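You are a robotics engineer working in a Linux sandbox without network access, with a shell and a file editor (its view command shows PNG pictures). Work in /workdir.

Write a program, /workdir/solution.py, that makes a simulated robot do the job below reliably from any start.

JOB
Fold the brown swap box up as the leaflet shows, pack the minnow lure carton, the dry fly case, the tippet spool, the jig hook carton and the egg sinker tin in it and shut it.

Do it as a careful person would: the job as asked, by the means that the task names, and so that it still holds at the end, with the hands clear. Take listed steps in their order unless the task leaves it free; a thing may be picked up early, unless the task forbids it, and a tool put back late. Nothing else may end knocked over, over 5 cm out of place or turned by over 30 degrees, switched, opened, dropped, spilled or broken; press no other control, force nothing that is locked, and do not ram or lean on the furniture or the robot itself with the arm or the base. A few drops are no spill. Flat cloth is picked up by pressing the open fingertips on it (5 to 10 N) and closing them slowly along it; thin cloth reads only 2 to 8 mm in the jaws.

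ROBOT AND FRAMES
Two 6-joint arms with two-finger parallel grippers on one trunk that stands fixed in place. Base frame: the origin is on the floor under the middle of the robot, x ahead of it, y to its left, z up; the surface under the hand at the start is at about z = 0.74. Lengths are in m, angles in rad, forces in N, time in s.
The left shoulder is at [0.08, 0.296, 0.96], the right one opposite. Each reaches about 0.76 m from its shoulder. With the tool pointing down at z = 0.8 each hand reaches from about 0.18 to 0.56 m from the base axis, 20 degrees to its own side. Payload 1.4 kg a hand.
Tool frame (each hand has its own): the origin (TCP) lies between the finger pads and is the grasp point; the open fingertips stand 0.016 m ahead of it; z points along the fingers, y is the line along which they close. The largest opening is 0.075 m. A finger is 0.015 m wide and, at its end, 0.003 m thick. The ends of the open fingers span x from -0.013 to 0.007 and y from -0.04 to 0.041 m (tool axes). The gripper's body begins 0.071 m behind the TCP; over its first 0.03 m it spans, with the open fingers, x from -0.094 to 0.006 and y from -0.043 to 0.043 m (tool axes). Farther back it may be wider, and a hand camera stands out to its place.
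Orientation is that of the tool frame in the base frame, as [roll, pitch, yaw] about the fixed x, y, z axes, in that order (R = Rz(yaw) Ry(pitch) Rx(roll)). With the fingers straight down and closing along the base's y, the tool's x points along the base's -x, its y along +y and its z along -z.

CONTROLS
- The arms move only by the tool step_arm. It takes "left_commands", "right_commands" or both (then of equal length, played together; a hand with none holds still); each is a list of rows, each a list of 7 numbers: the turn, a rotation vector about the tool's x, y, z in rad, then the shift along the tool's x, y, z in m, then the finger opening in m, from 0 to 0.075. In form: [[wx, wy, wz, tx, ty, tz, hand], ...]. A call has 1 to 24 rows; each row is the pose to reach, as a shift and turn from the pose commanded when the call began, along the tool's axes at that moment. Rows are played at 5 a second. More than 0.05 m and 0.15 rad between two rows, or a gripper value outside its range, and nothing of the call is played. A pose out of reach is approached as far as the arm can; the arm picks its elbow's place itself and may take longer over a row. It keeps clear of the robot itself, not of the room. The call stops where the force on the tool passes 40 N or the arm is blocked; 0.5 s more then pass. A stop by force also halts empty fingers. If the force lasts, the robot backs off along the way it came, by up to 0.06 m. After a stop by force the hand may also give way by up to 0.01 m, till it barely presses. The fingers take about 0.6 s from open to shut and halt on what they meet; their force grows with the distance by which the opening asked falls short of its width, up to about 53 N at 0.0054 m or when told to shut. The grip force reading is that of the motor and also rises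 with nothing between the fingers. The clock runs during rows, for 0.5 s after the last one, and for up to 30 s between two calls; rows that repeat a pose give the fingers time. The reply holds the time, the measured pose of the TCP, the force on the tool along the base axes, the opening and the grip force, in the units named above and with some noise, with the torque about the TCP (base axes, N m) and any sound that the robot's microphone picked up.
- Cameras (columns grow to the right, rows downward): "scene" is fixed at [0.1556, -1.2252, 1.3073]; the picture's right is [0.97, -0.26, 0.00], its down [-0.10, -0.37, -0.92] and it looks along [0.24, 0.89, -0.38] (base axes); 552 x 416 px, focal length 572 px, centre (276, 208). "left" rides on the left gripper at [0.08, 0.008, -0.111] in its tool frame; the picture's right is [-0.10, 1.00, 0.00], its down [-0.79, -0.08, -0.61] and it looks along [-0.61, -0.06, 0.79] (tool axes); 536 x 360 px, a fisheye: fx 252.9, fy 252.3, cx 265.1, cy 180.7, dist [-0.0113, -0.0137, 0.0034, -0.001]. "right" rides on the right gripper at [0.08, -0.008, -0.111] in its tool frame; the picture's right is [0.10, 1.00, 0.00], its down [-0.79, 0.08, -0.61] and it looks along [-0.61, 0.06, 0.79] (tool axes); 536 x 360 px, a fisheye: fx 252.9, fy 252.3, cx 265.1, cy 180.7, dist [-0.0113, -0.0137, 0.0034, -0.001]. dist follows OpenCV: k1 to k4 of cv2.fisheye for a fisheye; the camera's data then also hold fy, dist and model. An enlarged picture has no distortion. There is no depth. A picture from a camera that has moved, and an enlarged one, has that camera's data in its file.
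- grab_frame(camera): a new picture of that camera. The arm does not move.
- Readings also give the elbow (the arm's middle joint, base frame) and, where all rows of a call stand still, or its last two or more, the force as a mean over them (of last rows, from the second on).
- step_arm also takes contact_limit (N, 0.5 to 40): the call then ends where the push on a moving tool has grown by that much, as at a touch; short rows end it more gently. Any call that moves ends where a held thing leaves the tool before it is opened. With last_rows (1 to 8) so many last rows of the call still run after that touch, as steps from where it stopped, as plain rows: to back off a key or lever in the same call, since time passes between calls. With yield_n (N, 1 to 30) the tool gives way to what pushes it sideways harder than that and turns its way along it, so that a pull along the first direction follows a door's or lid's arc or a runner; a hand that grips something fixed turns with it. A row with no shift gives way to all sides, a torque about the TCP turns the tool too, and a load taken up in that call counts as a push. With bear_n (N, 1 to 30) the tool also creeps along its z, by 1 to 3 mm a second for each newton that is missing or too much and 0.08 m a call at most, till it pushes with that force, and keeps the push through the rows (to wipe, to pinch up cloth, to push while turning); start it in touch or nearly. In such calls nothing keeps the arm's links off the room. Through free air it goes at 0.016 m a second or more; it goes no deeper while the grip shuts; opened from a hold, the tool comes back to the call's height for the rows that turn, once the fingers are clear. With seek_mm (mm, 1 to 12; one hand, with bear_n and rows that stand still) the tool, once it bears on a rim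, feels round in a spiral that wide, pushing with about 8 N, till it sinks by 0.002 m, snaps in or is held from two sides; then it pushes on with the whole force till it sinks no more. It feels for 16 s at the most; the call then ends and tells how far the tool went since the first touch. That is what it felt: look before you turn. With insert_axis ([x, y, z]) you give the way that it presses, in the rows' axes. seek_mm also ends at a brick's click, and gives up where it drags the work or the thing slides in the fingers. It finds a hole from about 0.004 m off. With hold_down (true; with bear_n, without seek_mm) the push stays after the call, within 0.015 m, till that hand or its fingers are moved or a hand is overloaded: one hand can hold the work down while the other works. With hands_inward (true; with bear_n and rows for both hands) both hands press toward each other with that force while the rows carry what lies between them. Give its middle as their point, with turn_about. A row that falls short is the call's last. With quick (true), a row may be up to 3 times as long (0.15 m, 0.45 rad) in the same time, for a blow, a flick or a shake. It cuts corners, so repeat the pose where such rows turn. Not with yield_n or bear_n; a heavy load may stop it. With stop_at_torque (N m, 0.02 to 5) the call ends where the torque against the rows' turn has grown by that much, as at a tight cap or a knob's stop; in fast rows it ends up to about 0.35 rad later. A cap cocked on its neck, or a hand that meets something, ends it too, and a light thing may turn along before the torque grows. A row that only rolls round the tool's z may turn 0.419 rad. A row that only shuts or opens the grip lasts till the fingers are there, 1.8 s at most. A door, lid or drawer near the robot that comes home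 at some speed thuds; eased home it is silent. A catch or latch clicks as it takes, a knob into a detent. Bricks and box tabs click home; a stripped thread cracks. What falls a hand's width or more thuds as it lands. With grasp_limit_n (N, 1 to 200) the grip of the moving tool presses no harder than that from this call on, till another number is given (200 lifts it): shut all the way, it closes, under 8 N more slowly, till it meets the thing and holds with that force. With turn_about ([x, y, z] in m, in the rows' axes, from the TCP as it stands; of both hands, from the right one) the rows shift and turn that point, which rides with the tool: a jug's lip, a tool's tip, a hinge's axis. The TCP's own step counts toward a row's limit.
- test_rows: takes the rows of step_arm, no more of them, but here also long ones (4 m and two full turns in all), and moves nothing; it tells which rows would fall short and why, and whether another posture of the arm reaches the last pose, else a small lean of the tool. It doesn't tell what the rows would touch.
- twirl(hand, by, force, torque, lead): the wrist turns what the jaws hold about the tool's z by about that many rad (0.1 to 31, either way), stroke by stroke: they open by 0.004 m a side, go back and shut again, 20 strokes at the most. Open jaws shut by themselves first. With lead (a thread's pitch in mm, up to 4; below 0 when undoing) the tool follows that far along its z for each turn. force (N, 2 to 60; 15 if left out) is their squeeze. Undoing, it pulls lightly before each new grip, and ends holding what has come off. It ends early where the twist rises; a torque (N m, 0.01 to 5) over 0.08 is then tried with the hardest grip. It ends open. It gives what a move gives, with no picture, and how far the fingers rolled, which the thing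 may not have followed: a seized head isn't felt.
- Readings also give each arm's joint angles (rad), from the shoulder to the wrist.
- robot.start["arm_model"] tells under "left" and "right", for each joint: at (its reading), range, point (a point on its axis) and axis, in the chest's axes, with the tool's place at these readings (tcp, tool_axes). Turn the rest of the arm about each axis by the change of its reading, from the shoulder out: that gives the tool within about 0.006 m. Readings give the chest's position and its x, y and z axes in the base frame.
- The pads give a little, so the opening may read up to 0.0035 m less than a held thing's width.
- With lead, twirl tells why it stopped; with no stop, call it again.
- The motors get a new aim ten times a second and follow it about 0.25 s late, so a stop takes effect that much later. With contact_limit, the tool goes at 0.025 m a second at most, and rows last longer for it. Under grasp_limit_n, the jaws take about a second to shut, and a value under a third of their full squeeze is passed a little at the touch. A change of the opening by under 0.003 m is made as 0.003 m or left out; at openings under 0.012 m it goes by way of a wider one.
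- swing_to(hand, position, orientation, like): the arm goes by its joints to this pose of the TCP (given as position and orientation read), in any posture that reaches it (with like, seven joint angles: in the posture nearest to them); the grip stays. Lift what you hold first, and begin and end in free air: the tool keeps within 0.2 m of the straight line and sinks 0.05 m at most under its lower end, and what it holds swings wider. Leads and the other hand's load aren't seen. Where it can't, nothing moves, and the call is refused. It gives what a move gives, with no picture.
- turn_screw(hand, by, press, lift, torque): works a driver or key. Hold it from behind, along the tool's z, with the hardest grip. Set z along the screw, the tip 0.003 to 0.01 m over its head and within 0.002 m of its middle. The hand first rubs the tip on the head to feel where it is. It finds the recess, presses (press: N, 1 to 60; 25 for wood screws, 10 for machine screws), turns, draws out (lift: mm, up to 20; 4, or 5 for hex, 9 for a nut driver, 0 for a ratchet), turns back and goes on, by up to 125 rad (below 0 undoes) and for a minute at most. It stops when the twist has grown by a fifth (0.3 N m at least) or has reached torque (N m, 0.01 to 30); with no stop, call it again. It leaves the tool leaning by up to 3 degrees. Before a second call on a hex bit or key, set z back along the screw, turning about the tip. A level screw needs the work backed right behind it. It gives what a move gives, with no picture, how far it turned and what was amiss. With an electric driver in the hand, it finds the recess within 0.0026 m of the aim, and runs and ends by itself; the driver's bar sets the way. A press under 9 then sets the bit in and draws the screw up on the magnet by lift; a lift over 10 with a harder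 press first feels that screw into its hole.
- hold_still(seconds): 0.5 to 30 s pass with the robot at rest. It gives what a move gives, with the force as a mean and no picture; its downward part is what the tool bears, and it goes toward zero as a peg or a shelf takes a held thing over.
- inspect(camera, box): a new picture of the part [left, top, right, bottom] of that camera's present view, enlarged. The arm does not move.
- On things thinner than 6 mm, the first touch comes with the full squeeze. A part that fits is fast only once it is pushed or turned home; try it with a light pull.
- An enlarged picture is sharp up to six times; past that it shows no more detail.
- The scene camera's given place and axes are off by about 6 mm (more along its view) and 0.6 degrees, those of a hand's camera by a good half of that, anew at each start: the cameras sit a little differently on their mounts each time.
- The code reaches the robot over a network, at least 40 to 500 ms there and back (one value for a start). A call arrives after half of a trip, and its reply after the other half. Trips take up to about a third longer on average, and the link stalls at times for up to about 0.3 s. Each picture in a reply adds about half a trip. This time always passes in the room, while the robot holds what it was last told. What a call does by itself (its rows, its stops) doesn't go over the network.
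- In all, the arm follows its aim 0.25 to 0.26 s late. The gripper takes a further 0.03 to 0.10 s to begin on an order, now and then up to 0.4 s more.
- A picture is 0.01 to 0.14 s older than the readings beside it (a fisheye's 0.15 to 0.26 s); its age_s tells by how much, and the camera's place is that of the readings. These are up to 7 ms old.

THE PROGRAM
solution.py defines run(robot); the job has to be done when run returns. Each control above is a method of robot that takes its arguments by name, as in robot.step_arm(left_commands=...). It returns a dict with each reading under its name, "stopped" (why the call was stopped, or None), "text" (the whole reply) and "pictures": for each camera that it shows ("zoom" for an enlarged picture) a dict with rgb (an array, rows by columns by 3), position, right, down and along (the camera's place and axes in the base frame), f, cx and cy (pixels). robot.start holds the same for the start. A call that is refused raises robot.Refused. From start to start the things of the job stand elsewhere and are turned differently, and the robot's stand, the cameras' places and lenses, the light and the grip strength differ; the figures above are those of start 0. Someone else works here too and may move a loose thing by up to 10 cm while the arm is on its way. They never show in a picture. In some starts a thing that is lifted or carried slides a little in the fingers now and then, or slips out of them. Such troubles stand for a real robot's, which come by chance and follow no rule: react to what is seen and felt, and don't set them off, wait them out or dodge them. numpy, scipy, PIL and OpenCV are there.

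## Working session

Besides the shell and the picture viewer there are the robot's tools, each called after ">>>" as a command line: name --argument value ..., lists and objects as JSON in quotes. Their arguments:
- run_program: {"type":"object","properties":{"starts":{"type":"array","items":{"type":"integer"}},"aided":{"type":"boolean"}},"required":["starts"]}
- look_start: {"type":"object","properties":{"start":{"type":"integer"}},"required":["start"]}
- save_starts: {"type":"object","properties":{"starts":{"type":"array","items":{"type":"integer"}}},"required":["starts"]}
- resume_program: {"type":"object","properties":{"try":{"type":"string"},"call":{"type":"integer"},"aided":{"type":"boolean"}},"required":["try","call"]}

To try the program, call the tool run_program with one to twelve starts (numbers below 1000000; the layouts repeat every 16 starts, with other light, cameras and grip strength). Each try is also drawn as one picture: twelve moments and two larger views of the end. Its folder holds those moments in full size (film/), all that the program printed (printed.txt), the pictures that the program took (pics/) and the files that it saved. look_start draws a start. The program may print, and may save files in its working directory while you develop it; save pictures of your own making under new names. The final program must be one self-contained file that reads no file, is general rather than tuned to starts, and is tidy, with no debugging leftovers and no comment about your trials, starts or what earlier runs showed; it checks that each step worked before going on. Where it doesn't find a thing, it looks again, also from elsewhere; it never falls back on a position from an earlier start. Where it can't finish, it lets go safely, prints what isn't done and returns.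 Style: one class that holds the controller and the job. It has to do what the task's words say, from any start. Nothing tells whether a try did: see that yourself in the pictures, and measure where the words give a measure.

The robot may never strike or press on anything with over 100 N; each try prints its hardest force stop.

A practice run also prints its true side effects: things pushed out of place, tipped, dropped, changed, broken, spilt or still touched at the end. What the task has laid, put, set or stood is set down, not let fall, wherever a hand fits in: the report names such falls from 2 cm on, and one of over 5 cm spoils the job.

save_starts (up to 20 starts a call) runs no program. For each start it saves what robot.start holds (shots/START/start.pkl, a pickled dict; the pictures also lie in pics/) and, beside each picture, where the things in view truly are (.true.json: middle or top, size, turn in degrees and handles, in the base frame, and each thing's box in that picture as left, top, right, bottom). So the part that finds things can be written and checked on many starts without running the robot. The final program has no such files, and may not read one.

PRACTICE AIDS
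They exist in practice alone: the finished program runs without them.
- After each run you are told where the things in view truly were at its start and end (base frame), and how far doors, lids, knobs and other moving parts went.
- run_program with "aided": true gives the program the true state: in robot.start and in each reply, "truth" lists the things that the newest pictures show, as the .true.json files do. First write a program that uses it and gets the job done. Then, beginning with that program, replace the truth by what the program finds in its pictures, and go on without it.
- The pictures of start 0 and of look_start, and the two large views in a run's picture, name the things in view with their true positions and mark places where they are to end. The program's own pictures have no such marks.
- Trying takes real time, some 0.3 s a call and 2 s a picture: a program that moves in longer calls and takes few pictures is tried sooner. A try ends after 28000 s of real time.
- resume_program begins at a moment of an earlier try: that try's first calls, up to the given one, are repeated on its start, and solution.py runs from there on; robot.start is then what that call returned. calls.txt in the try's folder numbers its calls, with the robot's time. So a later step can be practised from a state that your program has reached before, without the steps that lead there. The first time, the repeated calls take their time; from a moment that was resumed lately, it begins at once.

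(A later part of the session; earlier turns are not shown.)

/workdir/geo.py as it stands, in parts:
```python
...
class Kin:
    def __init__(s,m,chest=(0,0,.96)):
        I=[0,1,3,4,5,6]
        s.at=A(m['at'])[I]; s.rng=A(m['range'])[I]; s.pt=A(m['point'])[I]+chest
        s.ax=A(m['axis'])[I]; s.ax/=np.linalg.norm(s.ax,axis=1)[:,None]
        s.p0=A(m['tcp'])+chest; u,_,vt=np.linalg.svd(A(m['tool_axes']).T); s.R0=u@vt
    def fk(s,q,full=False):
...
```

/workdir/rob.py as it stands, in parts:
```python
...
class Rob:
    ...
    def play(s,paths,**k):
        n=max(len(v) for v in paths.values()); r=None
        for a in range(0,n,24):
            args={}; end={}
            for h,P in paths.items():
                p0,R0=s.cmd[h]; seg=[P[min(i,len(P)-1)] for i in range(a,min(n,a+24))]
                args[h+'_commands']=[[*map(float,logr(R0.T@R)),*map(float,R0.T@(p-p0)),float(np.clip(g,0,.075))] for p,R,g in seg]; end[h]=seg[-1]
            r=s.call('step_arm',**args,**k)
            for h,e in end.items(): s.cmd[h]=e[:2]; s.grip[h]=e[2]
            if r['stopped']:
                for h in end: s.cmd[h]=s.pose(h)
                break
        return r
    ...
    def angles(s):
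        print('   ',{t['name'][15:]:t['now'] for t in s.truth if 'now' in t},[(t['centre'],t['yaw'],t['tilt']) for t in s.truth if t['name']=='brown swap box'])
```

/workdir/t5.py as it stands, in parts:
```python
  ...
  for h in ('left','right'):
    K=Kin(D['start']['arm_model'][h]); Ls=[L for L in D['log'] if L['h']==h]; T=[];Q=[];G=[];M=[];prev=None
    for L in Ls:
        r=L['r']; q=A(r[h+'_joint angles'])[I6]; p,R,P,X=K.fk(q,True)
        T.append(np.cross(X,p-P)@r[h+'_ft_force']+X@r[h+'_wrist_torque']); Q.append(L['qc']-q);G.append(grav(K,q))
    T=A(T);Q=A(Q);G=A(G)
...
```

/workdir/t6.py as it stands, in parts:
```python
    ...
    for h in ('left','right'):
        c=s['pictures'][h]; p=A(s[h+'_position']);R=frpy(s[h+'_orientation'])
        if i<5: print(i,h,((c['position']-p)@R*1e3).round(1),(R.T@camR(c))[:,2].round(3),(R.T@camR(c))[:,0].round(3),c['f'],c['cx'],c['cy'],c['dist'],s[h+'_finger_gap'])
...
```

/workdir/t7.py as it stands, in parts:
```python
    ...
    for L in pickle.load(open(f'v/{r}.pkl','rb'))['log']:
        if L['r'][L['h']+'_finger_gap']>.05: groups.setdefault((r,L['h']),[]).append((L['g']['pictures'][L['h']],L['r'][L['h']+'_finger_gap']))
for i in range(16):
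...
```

```bash
cd /workdir; mkdir -p src; cat > src/a_geo.py <<'E'
"""Fold a flat mailer blank into a box, pack five goods into it and shut it."""
import math
from types import SimpleNamespace

import cv2
import numpy as np
from scipy import ndimage
from scipy.spatial.transform import Rotation

HANDS = ("left", "right")
JOINTS = [0, 1, 3, 4, 5, 6]
TABLE = 0.74
CARD = 0.003
TIP = 0.016
OPEN = 0.075
DOWN = np.diag([-1.0, 1.0, -1.0])
UP = np.array([0.0, 0.0, 1.0])


def vec(*v):
    return np.array(v, float)


def unit(v):
    return v / (np.linalg.norm(v, axis=-1, keepdims=True) + 1e-12)


def rot(v):
    return cv2.Rodrigues(np.asarray(v, float))[0]


def unrot(R):
    return Rotation.from_matrix(R).as_rotvec()


def rx(deg):
    return rot((math.radians(deg), 0, 0))


def ry(deg):
    return rot((0, math.radians(deg), 0))


def rz(deg):
    return rot((0, 0, math.radians(deg)))


def sin(deg):
    return math.sin(math.radians(deg))


def cos(deg):
    return math.cos(math.radians(deg))


def squared(M):
    """The rotation nearest to a matrix of rounded axes."""
    u, _, vt = np.linalg.svd(np.asarray(M, float))
    return u @ vt


def project(pic, Q):
    """Pixels of points that are given in the camera's own axes."""
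    f, fy = pic["f"], pic.get("fy", pic["f"])
    if pic.get("model") == "fisheye":
        r = np.hypot(Q[..., 0], Q[..., 1]) + 1e-12
        th = np.arctan2(r, Q[..., 2])
        k, t2 = pic["dist"], np.minimum(th, 1.5) ** 2
        s = th * (1 + t2 * (k[0] + t2 * (k[1] + t2 * (k[2] + t2 * k[3])))) / r
    else:
        s = 1 / np.maximum(Q[..., 2], 1e-4)
    return np.stack([pic["cx"] + f * Q[..., 0] * s, pic["cy"] + fy * Q[..., 1] * s], -1)


def sample(image, uv):
    """Bilinear values of a float image at an n x m x 2 array of pixels."""
    uv = uv.astype(np.float32)
    return cv2.remap(image, uv[..., 0], uv[..., 1], cv2.INTER_LINEAR, borderMode=cv2.BORDER_REPLICATE)


def blank_panels():
    """The blank lying flat, in the box frame: +y is the front wall, -y the lid, N and F the near and far side."""
    panels = {}

    def add(name, parent, pivot, axis, outline):
        panels[name] = SimpleNamespace(parent=parent, pivot=vec(*pivot, 1.5) / 1000, axis=vec(*axis),
                                       outline=np.array(outline, float) / 1000)

    def both(*half):
        return list(half) + [(-x, y) for x, y in half[::-1]]

    add("base", None, (0, 0), (1, 0, 0), both((101.5, -81.5), (101.5, -79), (101.5, 78), (101.5, 81.5)))
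    add("front", "base", (0, 81.5), (1, 0, 0), both((101.5, 81.5), (102.5, 88), (102.5, 124.3), (98.7, 124.3)))
    add("top", "front", (0, 124.3), (1, 0, 0), both((98.7, 124.3), (98.7, 131.2)))
    add("inner", "top", (0, 131.2), (1, 0, 0),
        both((98.7, 131.2), (95.8, 173), (73, 173), (71, 176), (41, 176), (39, 173)))
    add("back", "base", (0, -81.5), (-1, 0, 0), both((97.3, -125), (101.5, -125), (101.5, -81.5)))
    add("lid", "back", (0, -125), (-1, 0, 0),
        both((91.8, -278.5), (97.3, -278.5), (97.3, -270), (97.3, -130), (97.3, -125)))
    add("flap", "lid", (0, -278.5), (-1, 0, 0), both((80.7, -311.6), (91.8, -278.5)))
    for s, k in ((1, "F"), (-1, "N")):
        def own(*points):
            return [(s * x, y) for x, y in points][::s]

        add("side" + k, "base", (s * 101.5, 0), (0, -s, 0),
            own((101.5, -79), (104.8, -79), (142.6, -79), (144.5, -79), (144.5, 78), (142.6, 78), (104.8, 78),
                (101.5, 78)))
        add("fear" + k, "side" + k, (s * 124, 78), (1, 0, 0),
            own((104.8, 78), (142.6, 78), (142.6, 114.7), (132.5, 134.7), (104.8, 134.7)))
        add("bear" + k, "side" + k, (s * 124, -79), (-1, 0, 0),
            own((104.8, -128.3), (132.5, -128.3), (142.6, -108.3), (142.6, -79), (104.8, -79)))
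        add("wing" + k, "lid", (s * 97.3, -200), (0, -s, 0),
            own((97.3, -270), (132, -257), (132, -168.5), (125, -154.5), (117.3, -143.5), (108.7, -134.2),
                (97.3, -130)))
    return panels


PANELS = blank_panels()
NAMES = list(PANELS)


def panel_frames(angles):
    """Turn and shift of each panel from flat to folded, for crease angles (rad) in the order of NAMES."""
    frames = {"base": (np.eye(3), np.zeros(3))}
    for name, angle in zip(NAMES[1:], angles[1:]):
        panel = PANELS[name]
        R, t = frames[panel.parent]
        r = rot(panel.axis * angle)
        frames[name] = (R @ r, t + R @ (panel.pivot - r @ panel.pivot))
    return frames


def finger_parts(gap):
    """Convex pieces of the gripper in the tool frame, as corner points."""
    cuts = [(0.016, -0.006, 0.0025), (-0.012, -0.03, 0.0074), (-0.033, -0.05, 0.016), (-0.052, -0.08, 0.024),
            (-0.068, -0.094, 0.024)]
    parts = [np.array([[x, s * (gap / 2 + y), z] for z, x0, t in pair for x in (x0, 0.006) for y in (0, t)])
             for s in (1, -1) for pair in zip(cuts, cuts[1:])]
    return parts + [np.array([[x, y, z] for x in (-0.094, 0.008) for y in (-0.043, 0.043) for z in (-0.064, -0.1)])]


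def finger_outline(gap):
    """Points, tangents and outward directions of the open fingers' silhouette as the hand camera sees it."""
    rows = []
    for s in (1, -1):
        for z in (13, 10, 6, 2, -2, -6, -10, -16, -22, -28, -34, -40):
            slope = 0.178 if z > -12 else 0.418
            rows.append(([6, s * (gap * 500 + 7.4 - slope * (z + 12)), z], [0, -s * slope, 1], [0, s, 0]))
        for z, inset in ((14, .49), (10, .45), (6, .38), (2, .34), (-3, .51), (-8, .74), (-14, 1.08), (-20, 1.56)):
            x = np.interp(z, [-33, -13, 16], [-50, -30, -6])
            rows.append(([x, s * (gap * 500 + inset), z], [0.85, 0, 1], [0, -s, 0]))
        rows += [([5, s * (gap * 500 + 1), 15.75], [0, 1, 0], [0, 0, 1])] * 3
    return [np.array(part, float) / 1000 for part in zip(*rows)]


def camera_mount(hand):
    s = 1 if hand == "left" else -1
    z, x = vec(-0.6088, -0.0598 * s, 0.791), vec(-0.0976 * s, 0.9952, 0)
    return vec(0.081, 0.0083 * s, -0.1107), squared(np.c_[x, np.cross(z, x), z])


def forward(arm, q):
    """TCP, tool axes, and a point and the axis of each joint."""
    R, t, points, axes = np.eye(3), np.zeros(3), np.empty((6, 3)), np.empty((6, 3))
    for i in range(6):
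        points[i], axes[i] = R @ arm.points[i] + t, R @ arm.axes[i]
        R = R @ rot(arm.axes[i] * (q[i] - arm.at[i]))
        t = points[i] - R @ arm.points[i]
    return R @ arm.tcp + t, R @ arm.tool, points, axes


def inverse(arm, p, R, q):
    """Joint angles near q for a pose, and by how much they miss it."""
    for _ in range(60):
        here, turn, points, axes = forward(arm, q)
        miss = np.r_[p - here, 0.2 * cv2.Rodrigues(R @ turn.T)[0].ravel()]
        if np.linalg.norm(miss) < 2e-5:
            break
        J = np.r_[np.cross(axes, here - points).T, 0.2 * axes.T]
        dq = np.linalg.solve(J.T @ J + 2e-5 * np.eye(6), J.T @ miss)
        step = np.clip(q + dq * min(1, 0.4 / (np.abs(dq).max() + 1e-9)), arm.low, arm.high) - q
        q = q + step
        if np.abs(step).max() < 1e-6:
            break
    return q, float(np.linalg.norm(miss))


def error_terms(arm, q, slack):
    """How the true joint angles depend on the unknown offsets, sag and backlash of an arm."""
    p, R, points, axes = forward(arm, q)
    masses = vec(1.1, 0.7, 0.45, 0.4, 0.65)
    centres = np.array([(points[1] + points[2]) / 2, (points[2] + points[3]) / 2, points[4], points[5],
                        p + R @ vec(-0.04, 0, -0.1)])
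    load = vec(0, *(9.81 * np.cross(UP, axes[j]) @ (masses[j - 1:] @ (centres[j - 1:] - points[j]))
                    for j in range(1, 5)), 0)
    return np.c_[np.eye(6), np.diag(load)[:, 1:5], np.diag(np.tanh(load / 0.1))[:, 3:5], np.diag(slack)]


# Layout of the estimated state: the box's shift and turn, its creases, the scene camera, and for each arm
# its joint errors, the shift of its foot and the turn and shift of its camera.
BOX, FOLDS, SCENE = slice(0, 6), slice(6, 21), slice(21, 27)
ARM = {hand: SimpleNamespace(joints=slice(i, i + 18), foot=slice(i + 18, i + 21), mount=slice(i + 21, i + 27))
       for hand, i in zip(HANDS, (27, 54))}
STATES = 81
E
cat > src/b_core.py <<'E'


class Failed(Exception):
    """A step of the job could not be done."""


class BoxPacker:
    """Estimates the arms' errors and the state of the box from pictures, and does the job."""

    def __init__(self, robot):
        self.robot = robot
        self.arms = {}
        chest = vec(*robot.start["chest position"])
        for hand in HANDS:
            model = robot.start["arm_model"][hand]
            limits = np.array(model["range"])[JOINTS]
            self.arms[hand] = SimpleNamespace(
                at=np.array(model["at"])[JOINTS], low=limits[:, 0] + 0.04, high=limits[:, 1] - 0.04,
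                points=np.array(model["point"])[JOINTS] + chest, axes=unit(np.array(model["axis"])[JOINTS]),
                tcp=np.array(model["tcp"]) + chest, tool=squared(np.array(model["tool_axes"]).T),
                drag=vec(0.004, 0.013, 0.009, 0.009, 0.010, 0.007), way=np.zeros(6), grip=OPEN)
        self.take_readings(robot.start)
        for hand, arm in self.arms.items():
            arm.sent = arm.read
            arm.q_sent = arm.q.copy()
            arm.q_aim = arm.q.copy()
        self.x = np.zeros(STATES)
        spread = np.zeros(STATES)
        spread[BOX] = 0.02, 0.02, 0.002, 1e-4, 1e-4, 0.05
        spread[FOLDS] = 1e-4
        spread[SCENE] = 0.012, 0.012, 0.012, 0.008, 0.008, 0.008
        for part in ARM.values():
            spread[part.joints] = np.radians([1, 1.8, 1.8, 1.8, 1.5, 1.5, .15, .2, .4, .4, .3, .3, .2, .1, .1, .1, .1, .1])
            spread[part.foot] = 0.002
            spread[part.mount] = 0.005, 0.005, 0.005, 0.0035, 0.0035, 0.0035
        self.P = np.diag(spread ** 2)
        self.x[2] = TABLE

    # ------------------------------------------------------------------ readings and frames

    def take_readings(self, reply):
        for hand, arm in self.arms.items():
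            arm.read = (vec(*reply[hand + "_position"]), Rotation.from_euler("xyz", reply[hand + "_orientation"]).as_matrix())
            arm.q = np.array(reply[hand + "_joint angles"])[JOINTS]
            arm.gap = reply[hand + "_finger_gap"]
            arm.force = vec(*reply[hand + "_ft_force"])

    def true_joints(self, hand, q, slack):
        return q + error_terms(self.arms[hand], q, slack) @ self.x[ARM[hand].joints]

    def slack(self, hand):
        arm = self.arms[hand]
        return np.tanh((arm.q_sent - arm.q) / 0.003)

    def tool(self, hand, q=None):
        """Where the middle between the fingertips truly is, and the tool's axes."""
        arm = self.arms[hand]
        p, R, _, _ = forward(arm, self.true_joints(hand, arm.q if q is None else q, self.slack(hand)))
        return p + self.x[ARM[hand].foot] + TIP * R[:, 2], R

    def box_frame(self):
        return self.x[0:3].copy(), rot(self.x[3:6])

    def world(self, point, R=None):
        """A point, or a pose, of the box frame in the base frame."""
        origin, turn = self.box_frame()
        p = origin + np.asarray(point, float) @ turn.T
        return p if R is None else (p, turn @ R)

    def local(self, point):
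        origin, turn = self.box_frame()
        return (np.asarray(point, float) - origin) @ turn

    def angle(self, name):
        return math.degrees(self.x[FOLDS][NAMES.index(name)])

    def expect(self, name, degrees, spread):
        """Replace what is known about a crease."""
        i = FOLDS.start + NAMES.index(name)
        self.x[i] = math.radians(degrees)
        self.P[i, :] = self.P[:, i] = 0
        self.P[i, i] = math.radians(spread) ** 2

    def loosen(self, shift, degrees):
        """Allow for the box having slid."""
        self.P[[0, 1, 5], [0, 1, 5]] += vec(shift, shift, math.radians(degrees)) ** 2

    # ------------------------------------------------------------------ motion

    def solve(self, hand, tip, R, seed):
        """The joint readings at which the fingertips truly are at a pose, and by how much they miss it."""
        arm = self.arms[hand]
        error = self.true_joints(hand, seed, np.zeros(6)) - seed
        p = tip - TIP * R[:, 2] - self.x[ARM[hand].foot]
        q, miss = inverse(arm, p, R, seed + error)
        if np.abs(q - error - seed).max() > 0.05:
            error = self.true_joints(hand, q - error, np.zeros(6)) - (q - error)
        return np.clip(q - error, arm.low, arm.high), miss

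    def line(self, hand, poses, step):
        """Joint angles and openings for rows along straight lines through poses (tip, axes, opening)."""
        arm = self.arms[hand]
        q, grip = arm.q_aim, arm.grip
        p0, R0, _, _ = forward(arm, self.true_joints(hand, q, np.zeros(6)))
        p0 = p0 + self.x[ARM[hand].foot] + TIP * R0[:, 2]
        rows = []
        for p, R, gap in poses:
            R, gap = R0 if R is None else R, grip if gap is None else gap
            turn = unrot(R0.T @ R)
            n = max(1, math.ceil(max(np.linalg.norm(p - p0) / step, np.linalg.norm(turn) / min(0.09, 12 * step)) - 0.01))
            for t in np.arange(1, n + 1) / n:
                q, miss = self.solve(hand, p0 + (p - p0) * t, R0 @ rot(turn * t), q)
                if miss > 0.004:
                    raise Failed("the %s hand does not reach %s" % (hand, np.round(p, 3)))
                rows.append((q, grip + (gap - grip) * t))
            p0, R0, grip = p, R, gap
        return rows

    def play(self, plans, **options):
        """Run rows of joint angles, leading each joint by its friction. Tells whether they all ran."""
        leads = {}
        for hand, rows in plans.items():
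            arm, leads[hand] = self.arms[hand], []
            last = arm.q
            for q, grip in rows:
                moving = np.abs(q - last) > 0.0015
                arm.way = np.where(moving, np.sign(q - last), arm.way)
                last = np.where(moving, q, last)
                lash = self.x[ARM[hand].joints][12:] * arm.way
                leads[hand].append((q - lash + arm.way * arm.drag, grip))
            arm.q_aim = rows[-1][0]
        return self.send(leads, **options)

    def send(self, plans, **options):
        """Send rows of commanded joint angles as they are."""
        count = max(map(len, plans.values()))
        poses = {hand: [(*forward(self.arms[hand], q)[:2], q, grip) for q, grip in rows + rows[-1:] * (count - len(rows))]
                 for hand, rows in plans.items()}
        for first in range(0, count, 24):
            commands = {}
            for hand, rows in poses.items():
                p0, R0 = self.arms[hand].sent
                commands[hand + "_commands"] = [
                    [*map(float, unrot(R0.T @ R)), *map(float, (p - p0) @ R0), float(np.clip(grip, 0, OPEN))]
                    for p, R, _, grip in rows[first:first + 24]]
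            reply = self.robot.step_arm(**commands, **options)
            self.take_readings(reply)
            self.note(reply)
            for hand, rows in poses.items():
                arm = self.arms[hand]
                p, R, arm.q_sent, arm.grip = rows[first:first + 24][-1]
                arm.sent = (p, R)
                if reply["stopped"]:
                    arm.sent, arm.q_sent, arm.q_aim = arm.read, arm.q.copy(), arm.q.copy()
            if reply["stopped"]:
                return False
        return True

    def note(self, reply):
        pass

    def move(self, hand, *poses, step=0.025, **options):
        return self.play({hand: self.line(hand, poses, step)}, **options)

    def miss(self, hand):
        """How far the fingertips are from where they were sent."""
        arm = self.arms[hand]
        p, R, _, _ = forward(arm, self.true_joints(hand, arm.q_aim, np.zeros(6)))
        return self.tool(hand)[0] - (p + self.x[ARM[hand].foot] + TIP * R[:, 2])

    def settle(self, hand, within=0.001):
        """In free air, trim the command joint by joint till the hand is where it was sent."""
        arm = self.arms[hand]
        for attempt in range(5):
            lead = arm.q_sent - arm.q
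            if attempt == 0:
                trailing = lead * arm.way > 0.3 * arm.drag
                arm.drag = np.where(trailing, 0.8 * arm.drag + 0.2 * np.minimum(np.abs(lead), 2 * arm.drag), arm.drag)
            if np.linalg.norm(self.miss(hand)) < within:
                break
            short = arm.q_aim - self.x[ARM[hand].joints][12:] * self.slack(hand) - arm.q
            onward = short * lead > 0
            trim = np.where(onward, arm.q_sent + short, arm.q + short + np.sign(short) * 0.85 * arm.drag)
            off = np.abs(short) > 0.0012
            arm.way = np.where(off, np.sign(short), arm.way)
            self.send({hand: [(np.where(off, trim, arm.q_sent), arm.grip)]})

    def reach(self, hand, *poses, step=0.025, within=0.001):
        self.move(hand, *poses, step=step)
        self.settle(hand, within)

    # ------------------------------------------------------------------ pictures

    def shoot(self, hand):
        arm = self.arms[hand]
        self.send({hand: [(arm.q_sent, arm.grip)]})
        return self.view(hand, self.robot.grab_frame(camera=hand)["pictures"][hand])

    def view(self, camera, pic):
        """A picture with all that is needed to place its camera."""
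        view = SimpleNamespace(camera=camera, pic=pic, rgb=pic["rgb"].astype(np.float32), wobble=np.zeros(6))
        view.hidden = np.zeros(pic["rgb"].shape[:2], np.uint8)
        if camera in HANDS:
            arm = self.arms[camera]
            view.q, view.gap, view.terms = arm.q, arm.gap, error_terms(arm, arm.q, self.slack(camera))
            p, R = self.mount(camera)
            for part in finger_parts(arm.gap):
                dense = (part[:, None, None] + (part[None, :, None] - part[:, None, None]) * vec(0, .33, .66)[:, None]).reshape(-1, 3)
                cv2.fillConvexPoly(view.hidden, cv2.convexHull(project(pic, (dense - p) @ R).astype(np.int32)), 1)
            margin = 9 if self.P[ARM[camera].mount, ARM[camera].mount][4, 4] < 0.001 ** 2 else 25
            view.hidden = cv2.dilate(view.hidden, np.ones((margin, margin), np.uint8))
            rows, columns = np.indices(view.hidden.shape)
            view.hidden[np.hypot(columns - pic["cx"], rows - pic["cy"]) > 250] = 1
        view.hidden[:3], view.hidden[-3:], view.hidden[:, :3], view.hidden[:, -3:] = 1, 1, 1, 1
        return view

    def mount(self, hand):
        p, R = camera_mount(hand)
        error = self.x[ARM[hand].mount]
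        return p + error[3:], rot(error[:3]) @ R

    def camera(self, view):
        """Place and axes of a picture's camera, and how its turn and shift depend on the state and the wobble."""
        J = np.zeros((6, STATES + 6))
        if view.camera == "scene":
            pic = view.pic
            J[:, SCENE] = np.eye(6)
            axes = squared(np.c_[pic["right"], pic["down"], pic["along"]])
            return vec(*pic["position"]) + self.x[SCENE][3:], rot(self.x[SCENE][:3]) @ axes, J
        part = ARM[view.camera]
        p, R, points, axes = forward(self.arms[view.camera], view.q + view.terms @ self.x[part.joints])
        offset, turn = self.mount(view.camera)
        eye = p + R @ offset
        J[:, part.joints] = np.r_[axes.T, np.cross(axes, eye - points).T] @ view.terms
        J[3:, part.foot] = np.eye(3)
        J[:, part.mount] = np.kron(np.eye(2), R)
        J[:, STATES:] = np.eye(6)
        return eye + self.x[part.foot] + view.wobble[3:], rot(view.wobble[:3]) @ R @ turn, J

    def unhidden(self, view, uv):
        height, width = view.hidden.shape
        return view.hidden[np.clip(uv[..., 1], 0, height - 1).astype(int), np.clip(uv[..., 0], 0, width - 1).astype(int)] == 0

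    def normals(self, pic, Q, tangent, outward):
        """Pixels of edge points, the edges' outward normals there, and the pixels gained along them per metre."""
        uv = project(pic, Q)
        slopes = np.stack([(project(pic, Q + 1e-5 * e) - uv) / 1e-5 for e in np.eye(3)], -1)
        along = unit(np.einsum("nij,nj->ni", slopes, tangent))
        n = np.c_[along[:, 1], -along[:, 0]]
        gain = np.einsum("ni,nij->nj", n, slopes)
        side = np.where((gain * outward).sum(1) < 0, -1.0, 1.0)[:, None]
        return uv, n * side, gain * side

    def steepest(self, image, uv, n, reach, blur):
        """Where an image falls most steeply along normals, and how steeply."""
        d = np.arange(-math.ceil(reach) - 3, math.ceil(reach) + 3.01, 0.5)
        fall = -2 * ndimage.gaussian_filter1d(sample(image, uv[:, None] + n[:, None] * d[:, None]), 2 * blur, axis=1, order=1)
        k = np.where(np.abs(d) <= reach + 0.25, fall, -1e9).argmax(1)
        a, b, c = (fall[np.arange(len(k)), k + i] for i in (-1, 0, 1))
        peak = (b >= a) & (b >= c)
        return d[k] + 0.25 * np.clip((a - c) / np.minimum(a - 2 * b + c, -1e-9), -1, 1), np.where(peak, b, 0)

    def fit(self, view, measure, schedule):
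        """Update the state from one picture; measure(view, reach) gives Jacobian, residuals and their spread."""
        prior = np.r_[self.x, np.zeros(6)]
        information = np.zeros((STATES + 6,) * 2)
        information[:STATES, :STATES] = np.linalg.inv(self.P)
        information[STATES:, STATES:] = np.diag(1 / vec(.002, .002, .002, .0005, .0005, .0005) ** 2)
        for reach in schedule:
            J, r, spread = measure(view, reach)
            state, step = np.r_[self.x, view.wobble], np.zeros(STATES + 6)
            for _ in range(6):
                w = 1 / (spread ** 2 + (r - J @ step) ** 2 * (spread / max(0.5, reach / 4)) ** 2)
                H = information + J.T @ (J * w[:, None])
                step = np.linalg.solve(H, J.T @ (w * r) + information @ (prior - state))
            self.x, view.wobble = (state + step)[:STATES], (state + step)[STATES:]
        self.P = np.linalg.inv(H)[:STATES, :STATES]
        return r - J @ step

    def finger_edges(self, view, reach):
        p, R = self.mount(view.camera)
        points, tangents, outward = finger_outline(view.gap)
        uv, n, gain = self.normals(view.pic, (points - p) @ R, tangents @ R, outward @ R)
        offset, strength = self.steepest(-view.rgb[..., 0], uv, n, reach, max(0.75, reach / 8))
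        J = np.zeros((len(uv), STATES + 6))
        gain = gain @ R.T
        J[:, ARM[view.camera].mount] = np.c_[np.cross(gain, points - p), -gain]
        good = strength > 12 / max(1, reach / 6)
        return J[good], offset[good], np.full(good.sum(), 1.0)

    def flat_edges(self, view, reach):
        """The outline of the blank while it lies flat."""
        eye, axes, twist = self.camera(view)
        origin, turn = self.box_frame()
        points, outward = FLAT
        arms = points @ turn.T
        outward = outward @ turn.T
        uv, n, gain = self.normals(view.pic, (arms + origin - eye) @ axes, np.cross(outward, UP) @ axes, outward @ axes)
        red, green, blue = np.moveaxis(view.rgb, 2, 0)
        if reach > 5:
            total = red + green + blue + 30
            image = 400 * (np.clip((red - blue) / total, -.1, .12) + np.clip((red - green) / total, -.1, 0) + 0.1 * np.log(red + 20))
        else:
            image = red.copy()
        offset, strength = self.steepest(image, uv, n, reach, max(0.65, reach / 8))
        view.looked = self.unhidden(view, uv)
        good = view.looked & (strength > 0.25 * np.median(strength[view.looked]) if view.looked.any() else False)
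        gain = gain @ axes.T
        J = np.c_[np.cross(gain, arms + origin - eye), -gain] @ twist
        J[:, BOX] = np.c_[gain, np.cross(arms, gain)]
        return J[good], offset[good], np.full(good.sum(), 0.8)

    def top_view(self, view, xs, ys, z):
        """A picture laid onto a level plane, and which of it is seen."""
        eye, axes, _ = self.camera(view)
        grid = np.stack([*np.meshgrid(xs, ys, indexing="ij"), np.full((len(xs), len(ys)), z)], -1)
        uv = project(view.pic, (grid - eye) @ axes)
        return sample(view.rgb, uv), self.unhidden(view, uv)

    def find_blank(self, views):
        """Rough place of the flat blank: where its shape best covers card colour and leaves other colours around."""
        cell = 0.005
        xs, ys = np.arange(-0.1, 1.1, cell), np.arange(-1.0, 0.8, cell)
        evidence = np.zeros((len(xs), len(ys)), np.float32)
        for view in views:
            top, seen = self.top_view(view, xs, ys, TABLE + CARD)
            red, green, blue = np.moveaxis(top, 2, 0)
            warm = np.clip((red - blue) / (top.sum(2) + 30), -0.1, 0.1) + 2 * np.clip((red - green) / (top.sum(2) + 30), -0.1, 0)
            warm += 0.05 * np.log(red + 20)
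            evidence += seen * np.clip((warm - np.median(warm[seen])) / 0.08, -1.5, 1)
        best = (-np.inf,)
        for yaw in range(-30, 31, 3):
            shape = np.zeros((141, 141), np.uint8)
            for panel in PANELS.values():
                cv2.fillPoly(shape, [np.round((panel.outline @ rz(yaw)[:2, :2].T)[:, ::-1] / cell + 70).astype(np.int32)], 1)
            rim = cv2.dilate(shape, np.ones((9, 9), np.uint8)) - shape
            inside = shape - 0.7 * cv2.erode(shape, np.ones((11, 11), np.uint8))
            score = cv2.matchTemplate(evidence, (inside / inside.sum() - rim / rim.sum()).astype(np.float32), cv2.TM_CCORR)
            i, j = np.unravel_index(score.argmax(), score.shape)
            best = max(best, (score[i, j], xs[i + 70], ys[j + 70], yaw))
        self.x[[0, 1, 5]] = best[1], best[2], math.radians(best[3])
        return best[0]

    def fit_flat(self, view):
        """Fit the flat blank in a picture; keep the result only if most of the outline agrees."""
        x, P = self.x.copy(), self.P.copy()
        J, _, _ = self.flat_edges(view, 6)
        if len(J) < 30:
            return 0.0
        doubt = np.sqrt(np.einsum("ni,ij,nj->n", J[:, :STATES], P, J[:, :STATES])).mean()
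        residuals = self.fit(view, self.flat_edges, [r for r in (24, 14, 8) if r < 5 * doubt + 6] + [4, 2.5, 2.5])
        share = (np.abs(residuals) < 0.8).sum() / max(view.looked.sum(), 1)
        if share < 0.6:
            self.x, self.P = x, P
        return share


def flat_samples():
    points, outward = [], []
    edges = [(a, b) for panel in PANELS.values() for a, b in zip(panel.outline, np.roll(panel.outline, -1, 0))]
    shared = {tuple(np.r_[b, a].round(4)) for a, b in edges}
    for a, b in edges:
        length = np.linalg.norm(b - a)
        if length > 0.008 and tuple(np.r_[a, b].round(4)) not in shared:
            for t in np.linspace(0.003, length - 0.003, max(2, int(length / 0.005))):
                p = a + (b - a) * t / length
                if not (abs(abs(p[0]) - 0.103) < 0.003 and 0.07 < abs(p[1]) < 0.126):
                    points.append([*p, CARD])
                    outward.append([(b - a)[1] / length, (a - b)[0] / length, 0])
    return np.array(points), np.array(outward)


FLAT = flat_samples()
E
cat > t8.py <<'E'
exec(open('src/a_geo.py').read()+open('src/b_core.py').read())
import pickle,json,time
from types import SimpleNamespace as NS
for i in range(16):
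    s=pickle.load(open(f'shots/{i}/start.pkl','rb'))
    o=[t for t in json.load(open(f'shots/{i}/pics/000_scene.true.json'))['things'] if t['name']=='brown swap box'][0]['centre']
    b=BoxPacker(NS(start=s)); t=time.time()
    V={c:b.view(c,s['pictures'][c]) for c in ('scene','right')}
    sc=b.find_blank([V['right']]); e0=((b.x[:2]-o[:2])*1e3).round(),np.degrees(b.x[5]).round()
    sc=b.find_blank(V.values()); e=((b.x[:2]-o[:2])*1e3).round(),np.degrees(b.x[5]).round()
    sh=[b.fit_flat(V['right']),b.fit_flat(V['scene'])]
    r=b.fit(V['right'],b.finger_edges,[14,8,4,2,2])
    print(i,round(sc,2),e0,e,np.round(sh,2),((b.x[:2]-o[:2])*1e3).round(),np.degrees(b.x[5]).round(1),len(r),r.std().round(2),(b.x[ARM['right'].mount][3:]*1e3).round(1),round(time.time()-t,1))
E
python3 t8.py
```

```text
0 2.32 (array([-5.,  0.]), np.float64(-6.0)) (array([25.,  0.]), np.float64(0.0)) [1. 1.] [-0. -4.] -0.3 39 0.4 [-1.1  2.3  2.4] 0.2
1 2.7 (array([15., -5.]), np.float64(-6.0)) (array([15., 15.]), np.float64(0.0)) [1. 1.] [-9.  6.] 0.1 39 0.18 [ 4.1 -0.9 -6.5] 0.1
2 3.02 (array([-10., -15.]), np.float64(-3.0)) (array([0., 0.]), np.float64(0.0)) [1. 1.] [1. 1.] -0.3 38 0.23 [-2.3  2.4  0.5] 0.1
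3 2.81 (array([ 0., 20.]), np.float64(0.0)) (array([5., 5.]), np.float64(0.0)) [1. 1.] [-3. -3.] 0.1 45 0.26 [ 3.  -4.7 -2. ] 0.1
4 2.73 (array([-10.,   0.]), np.float64(0.0)) (array([-5.,  5.]), np.float64(0.0)) [1.   0.99] [ 5. -3.] 0.2 40 0.4 [-6.   2.7  4.9] 0.1
5 2.34 (array([10., 25.]), np.float64(-3.0)) (array([-5.,  5.]), np.float64(0.0)) [1. 1.] [-19.   7.] 0.8 45 0.24 [-4.7  0.5 -0.9] 0.1
6 3.14 (array([5., 0.]), np.float64(-3.0)) (array([ 0., -5.]), np.float64(0.0)) [1. 1.] [-8. -1.] 0.0 39 0.13 [-2.  -0.9  1.8] 0.1
7 1.86 (array([-10.,   5.]), np.float64(0.0)) (array([ 15., -40.]), np.float64(0.0)) [1.   0.53] [ 3. -6.] -0.3 30 0.44 [-2.1  2.   1.9] 0.1
8 2.59 (array([ 15., -10.]), np.float64(0.0)) (array([  0., -10.]), np.float64(0.0)) [1. 1.] [-7.  5.] 0.2 40 0.24 [ 1.4  1.1 -1.9] 0.1
9 2.53 (array([  0., -15.]), np.float64(0.0)) (array([  0., -15.]), np.float64(0.0)) [1. 1.] [-0.  4.] 0.3 28 0.58 [0.8 2.6 0.2] 0.1
10 2.78 (array([ 5., 20.]), np.float64(-3.0)) (array([ 0., 15.]), np.float64(0.0)) [1.   0.86] [-8.  2.] 0.1 36 0.36 [ 6.8  0.3 -4.3] 0.1
11 2.59 (array([-10.,  10.]), np.float64(-6.0)) (array([-10., -10.]), np.float64(0.0)) [1.   0.85] [-3. -5.] -0.1 34 0.16 [ 2.1  0.4 -0.9] 0.1
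12 2.81 (array([-5., 15.]), np.float64(0.0)) (array([-5.,  0.]), np.float64(0.0)) [1.   0.99] [-2. -6.] -0.0 36 0.15 [-0.6  4.1 -1.2] 0.1
13 2.03 (array([  0., -15.]), np.float64(-3.0)) (array([15., 25.]), np.float64(0.0)) [1.   0.99] [-0.  6.] -0.1 38 0.21 [-4.6  3.9  5.1] 0.1
14 2.99 (array([-10.,  -5.]), np.float64(0.0)) (array([  5., -10.]), np.float64(0.0)) [1. 1.] [11. -7.] -0.2 41 0.22 [ 1.9  0.5 -1.9] 0.1
15 2.71 (array([10., 15.]), np.float64(0.0)) (array([5., 5.]), np.float64(0.0)) [1.   0.84] [-4.  2.] 0.2 39 0.15 [-2.6  0.3  4.6] 0.1
```

```bash
cd /workdir && cat src/a_geo.py
```

```text
"""Fold a flat mailer blank into a box, pack five goods into it and shut it."""
import math
from types import SimpleNamespace

import cv2
import numpy as np
from scipy import ndimage
from scipy.spatial.transform import Rotation

HANDS = ("left", "right")
JOINTS = [0, 1, 3, 4, 5, 6]
TABLE = 0.74
CARD = 0.003
TIP = 0.016
OPEN = 0.075
DOWN = np.diag([-1.0, 1.0, -1.0])
UP = np.array([0.0, 0.0, 1.0])


def vec(*v):
    return np.array(v, float)


def unit(v):
    return v / (np.linalg.norm(v, axis=-1, keepdims=True) + 1e-12)


def rot(v):
    return cv2.Rodrigues(np.asarray(v, float))[0]


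def unrot(R):
    return Rotation.from_matrix(R).as_rotvec()


def rx(deg):
    return rot((math.radians(deg), 0, 0))


def ry(deg):
    return rot((0, math.radians(deg), 0))


def rz(deg):
    return rot((0, 0, math.radians(deg)))


def sin(deg):
    return math.sin(math.radians(deg))


def cos(deg):
    return math.cos(math.radians(deg))


def squared(M):
    """The rotation nearest to a matrix of rounded axes."""
    u, _, vt = np.linalg.svd(np.asarray(M, float))
    return u @ vt


def project(pic, Q):
    """Pixels of points that are given in the camera's own axes."""
    f, fy = pic["f"], pic.get("fy", pic["f"])
    if pic.get("model") == "fisheye":
        r = np.hypot(Q[..., 0], Q[..., 1]) + 1e-12
        th = np.arctan2(r, Q[..., 2])
        k, t2 = pic["dist"], np.minimum(th, 1.5) ** 2
        s = th * (1 + t2 * (k[0] + t2 * (k[1] + t2 * (k[2] + t2 * k[3])))) / r
    else:
        s = 1 / np.maximum(Q[..., 2], 1e-4)
    return np.stack([pic["cx"] + f * Q[..., 0] * s, pic["cy"] + fy * Q[..., 1] * s], -1)


def sample(image, uv):
    """Bilinear values of a float image at an n x m x 2 array of pixels."""
    uv = uv.astype(np.float32)
    return cv2.remap(image, uv[..., 0], uv[..., 1], cv2.INTER_LINEAR, borderMode=cv2.BORDER_REPLICATE)


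def blank_panels():
    """The blank lying flat, in the box frame: +y is the front wall, -y the lid, N and F the near and far side."""
    panels = {}

    def add(name, parent, pivot, axis, outline):
        panels[name] = SimpleNamespace(parent=parent, pivot=vec(*pivot, 1.5) / 1000, axis=vec(*axis),
                                       outline=np.array(outline, float) / 1000)

    def both(*half):
        return list(half) + [(-x, y) for x, y in half[::-1]]

    add("base", None, (0, 0), (1, 0, 0), both((101.5, -81.5), (101.5, -79), (101.5, 78), (101.5, 81.5)))
    add("front", "base", (0, 81.5), (1, 0, 0), both((101.5, 81.5), (102.5, 88), (102.5, 124.3), (98.7, 124.3)))
    add("top", "front", (0, 124.3), (1, 0, 0), both((98.7, 124.3), (98.7, 131.2)))
    add("inner", "top", (0, 131.2), (1, 0, 0),
        both((98.7, 131.2), (95.8, 173), (73, 173), (71, 176), (41, 176), (39, 173)))
    add("back", "base", (0, -81.5), (-1, 0, 0), both((97.3, -125), (101.5, -125), (101.5, -81.5)))
    add("lid", "back", (0, -125), (-1, 0, 0),
        both((91.8, -278.5), (97.3, -278.5), (97.3, -270), (97.3, -130), (97.3, -125)))
    add("flap", "lid", (0, -278.5), (-1, 0, 0), both((80.7, -311.6), (91.8, -278.5)))
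    for s, k in ((1, "F"), (-1, "N")):
        def own(*points):
            return [(s * x, y) for x, y in points][::s]

        add("side" + k, "base", (s * 101.5, 0), (0, -s, 0),
            own((101.5, -79), (104.8, -79), (142.6, -79), (144.5, -79), (144.5, 78), (142.6, 78), (104.8, 78),
                (101.5, 78)))
        add("fear" + k, "side" + k, (s * 124, 78), (1, 0, 0),
            own((104.8, 78), (142.6, 78), (142.6, 114.7), (132.5, 134.7), (104.8, 134.7)))
        add("bear" + k, "side" + k, (s * 124, -79), (-1, 0, 0),
            own((104.8, -128.3), (132.5, -128.3), (142.6, -108.3), (142.6, -79), (104.8, -79)))
        add("wing" + k, "lid", (s * 97.3, -200), (0, -s, 0),
            own((97.3, -270), (132, -257), (132, -168.5), (125, -154.5), (117.3, -143.5), (108.7, -134.2),
                (97.3, -130)))
    return panels


PANELS = blank_panels()
NAMES = list(PANELS)


def panel_frames(angles):
    """Turn and shift of each panel from flat to folded, for crease angles (rad) in the order of NAMES."""
    frames = {"base": (np.eye(3), np.zeros(3))}
    for name, angle in zip(NAMES[1:], angles[1:]):
        panel = PANELS[name]
        R, t = frames[panel.parent]
        r = rot(panel.axis * angle)
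        frames[name] = (R @ r, t + R @ (panel.pivot - r @ panel.pivot))
    return frames


def finger_parts(gap):
    """Convex pieces of the gripper in the tool frame, as corner points."""
    cuts = [(0.016, -0.006, 0.0025), (-0.012, -0.03, 0.0074), (-0.033, -0.05, 0.016), (-0.052, -0.08, 0.024),
            (-0.068, -0.094, 0.024)]
    parts = [np.array([[x, s * (gap / 2 + y), z] for z, x0, t in pair for x in (x0, 0.006) for y in (0, t)])
             for s in (1, -1) for pair in zip(cuts, cuts[1:])]
    return parts + [np.array([[x, y, z] for x in (-0.094, 0.008) for y in (-0.043, 0.043) for z in (-0.064, -0.1)])]


def finger_outline(gap):
    """Points, tangents and outward directions of the open fingers' silhouette as the hand camera sees it."""
    rows = []
    for s in (1, -1):
        for z in (13, 10, 6, 2, -2, -6, -10, -16, -22, -28, -34, -40):
            slope = 0.178 if z > -12 else 0.418
            rows.append(([6, s * (gap * 500 + 7.4 - slope * (z + 12)), z], [0, -s * slope, 1], [0, s, 0]))
        for z, inset in ((14, .49), (10, .45), (6, .38), (2, .34), (-3, .51), (-8, .74), (-14, 1.08), (-20, 1.56)):
            x = np.interp(z, [-33, -13, 16], [-50, -30, -6])
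            rows.append(([x, s * (gap * 500 + inset), z], [0.85, 0, 1], [0, -s, 0]))
        rows += [([5, s * (gap * 500 + 1), 15.75], [0, 1, 0], [0, 0, 1])] * 3
    return [np.array(part, float) / 1000 for part in zip(*rows)]


def camera_mount(hand):
    s = 1 if hand == "left" else -1
    z, x = vec(-0.6088, -0.0598 * s, 0.791), vec(-0.0976 * s, 0.9952, 0)
    return vec(0.081, 0.0083 * s, -0.1107), squared(np.c_[x, np.cross(z, x), z])


def forward(arm, q):
    """TCP, tool axes, and a point and the axis of each joint."""
    R, t, points, axes = np.eye(3), np.zeros(3), np.empty((6, 3)), np.empty((6, 3))
    for i in range(6):
        points[i], axes[i] = R @ arm.points[i] + t, R @ arm.axes[i]
        R = R @ rot(arm.axes[i] * (q[i] - arm.at[i]))
        t = points[i] - R @ arm.points[i]
    return R @ arm.tcp + t, R @ arm.tool, points, axes


def inverse(arm, p, R, q):
    """Joint angles near q for a pose, and by how much they miss it."""
    for _ in range(60):
        here, turn, points, axes = forward(arm, q)
        miss = np.r_[p - here, 0.2 * cv2.Rodrigues(R @ turn.T)[0].ravel()]
        if np.linalg.norm(miss) < 2e-5:
            break
        J = np.r_[np.cross(axes, here - points).T, 0.2 * axes.T]
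        dq = np.linalg.solve(J.T @ J + 2e-5 * np.eye(6), J.T @ miss)
        step = np.clip(q + dq * min(1, 0.4 / (np.abs(dq).max() + 1e-9)), arm.low, arm.high) - q
        q = q + step
        if np.abs(step).max() < 1e-6:
            break
    return q, float(np.linalg.norm(miss))


def error_terms(arm, q, slack):
    """How the true joint angles depend on the unknown offsets, sag and backlash of an arm."""
    p, R, points, axes = forward(arm, q)
    masses = vec(1.1, 0.7, 0.45, 0.4, 0.65)
    centres = np.array([(points[1] + points[2]) / 2, (points[2] + points[3]) / 2, points[4], points[5],
                        p + R @ vec(-0.04, 0, -0.1)])
    load = vec(0, *(9.81 * np.cross(UP, axes[j]) @ (masses[j - 1:] @ (centres[j - 1:] - points[j]))
                    for j in range(1, 5)), 0)
    return np.c_[np.eye(6), np.diag(load)[:, 1:5], np.diag(np.tanh(load / 0.1))[:, 3:5], np.diag(slack)]


# Layout of the estimated state: the box's shift and turn, its creases, the scene camera, and for each arm
# its joint errors, the shift of its foot and the turn and shift of its camera.
BOX, FOLDS, SCENE = slice(0, 6), slice(6, 21), slice(21, 27)
ARM = {hand: SimpleNamespace(joints=slice(i, i + 18), foot=slice(i + 18, i + 21), mount=slice(i + 21, i + 27))
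       for hand, i in zip(HANDS, (27, 54))}
STATES = 81
```

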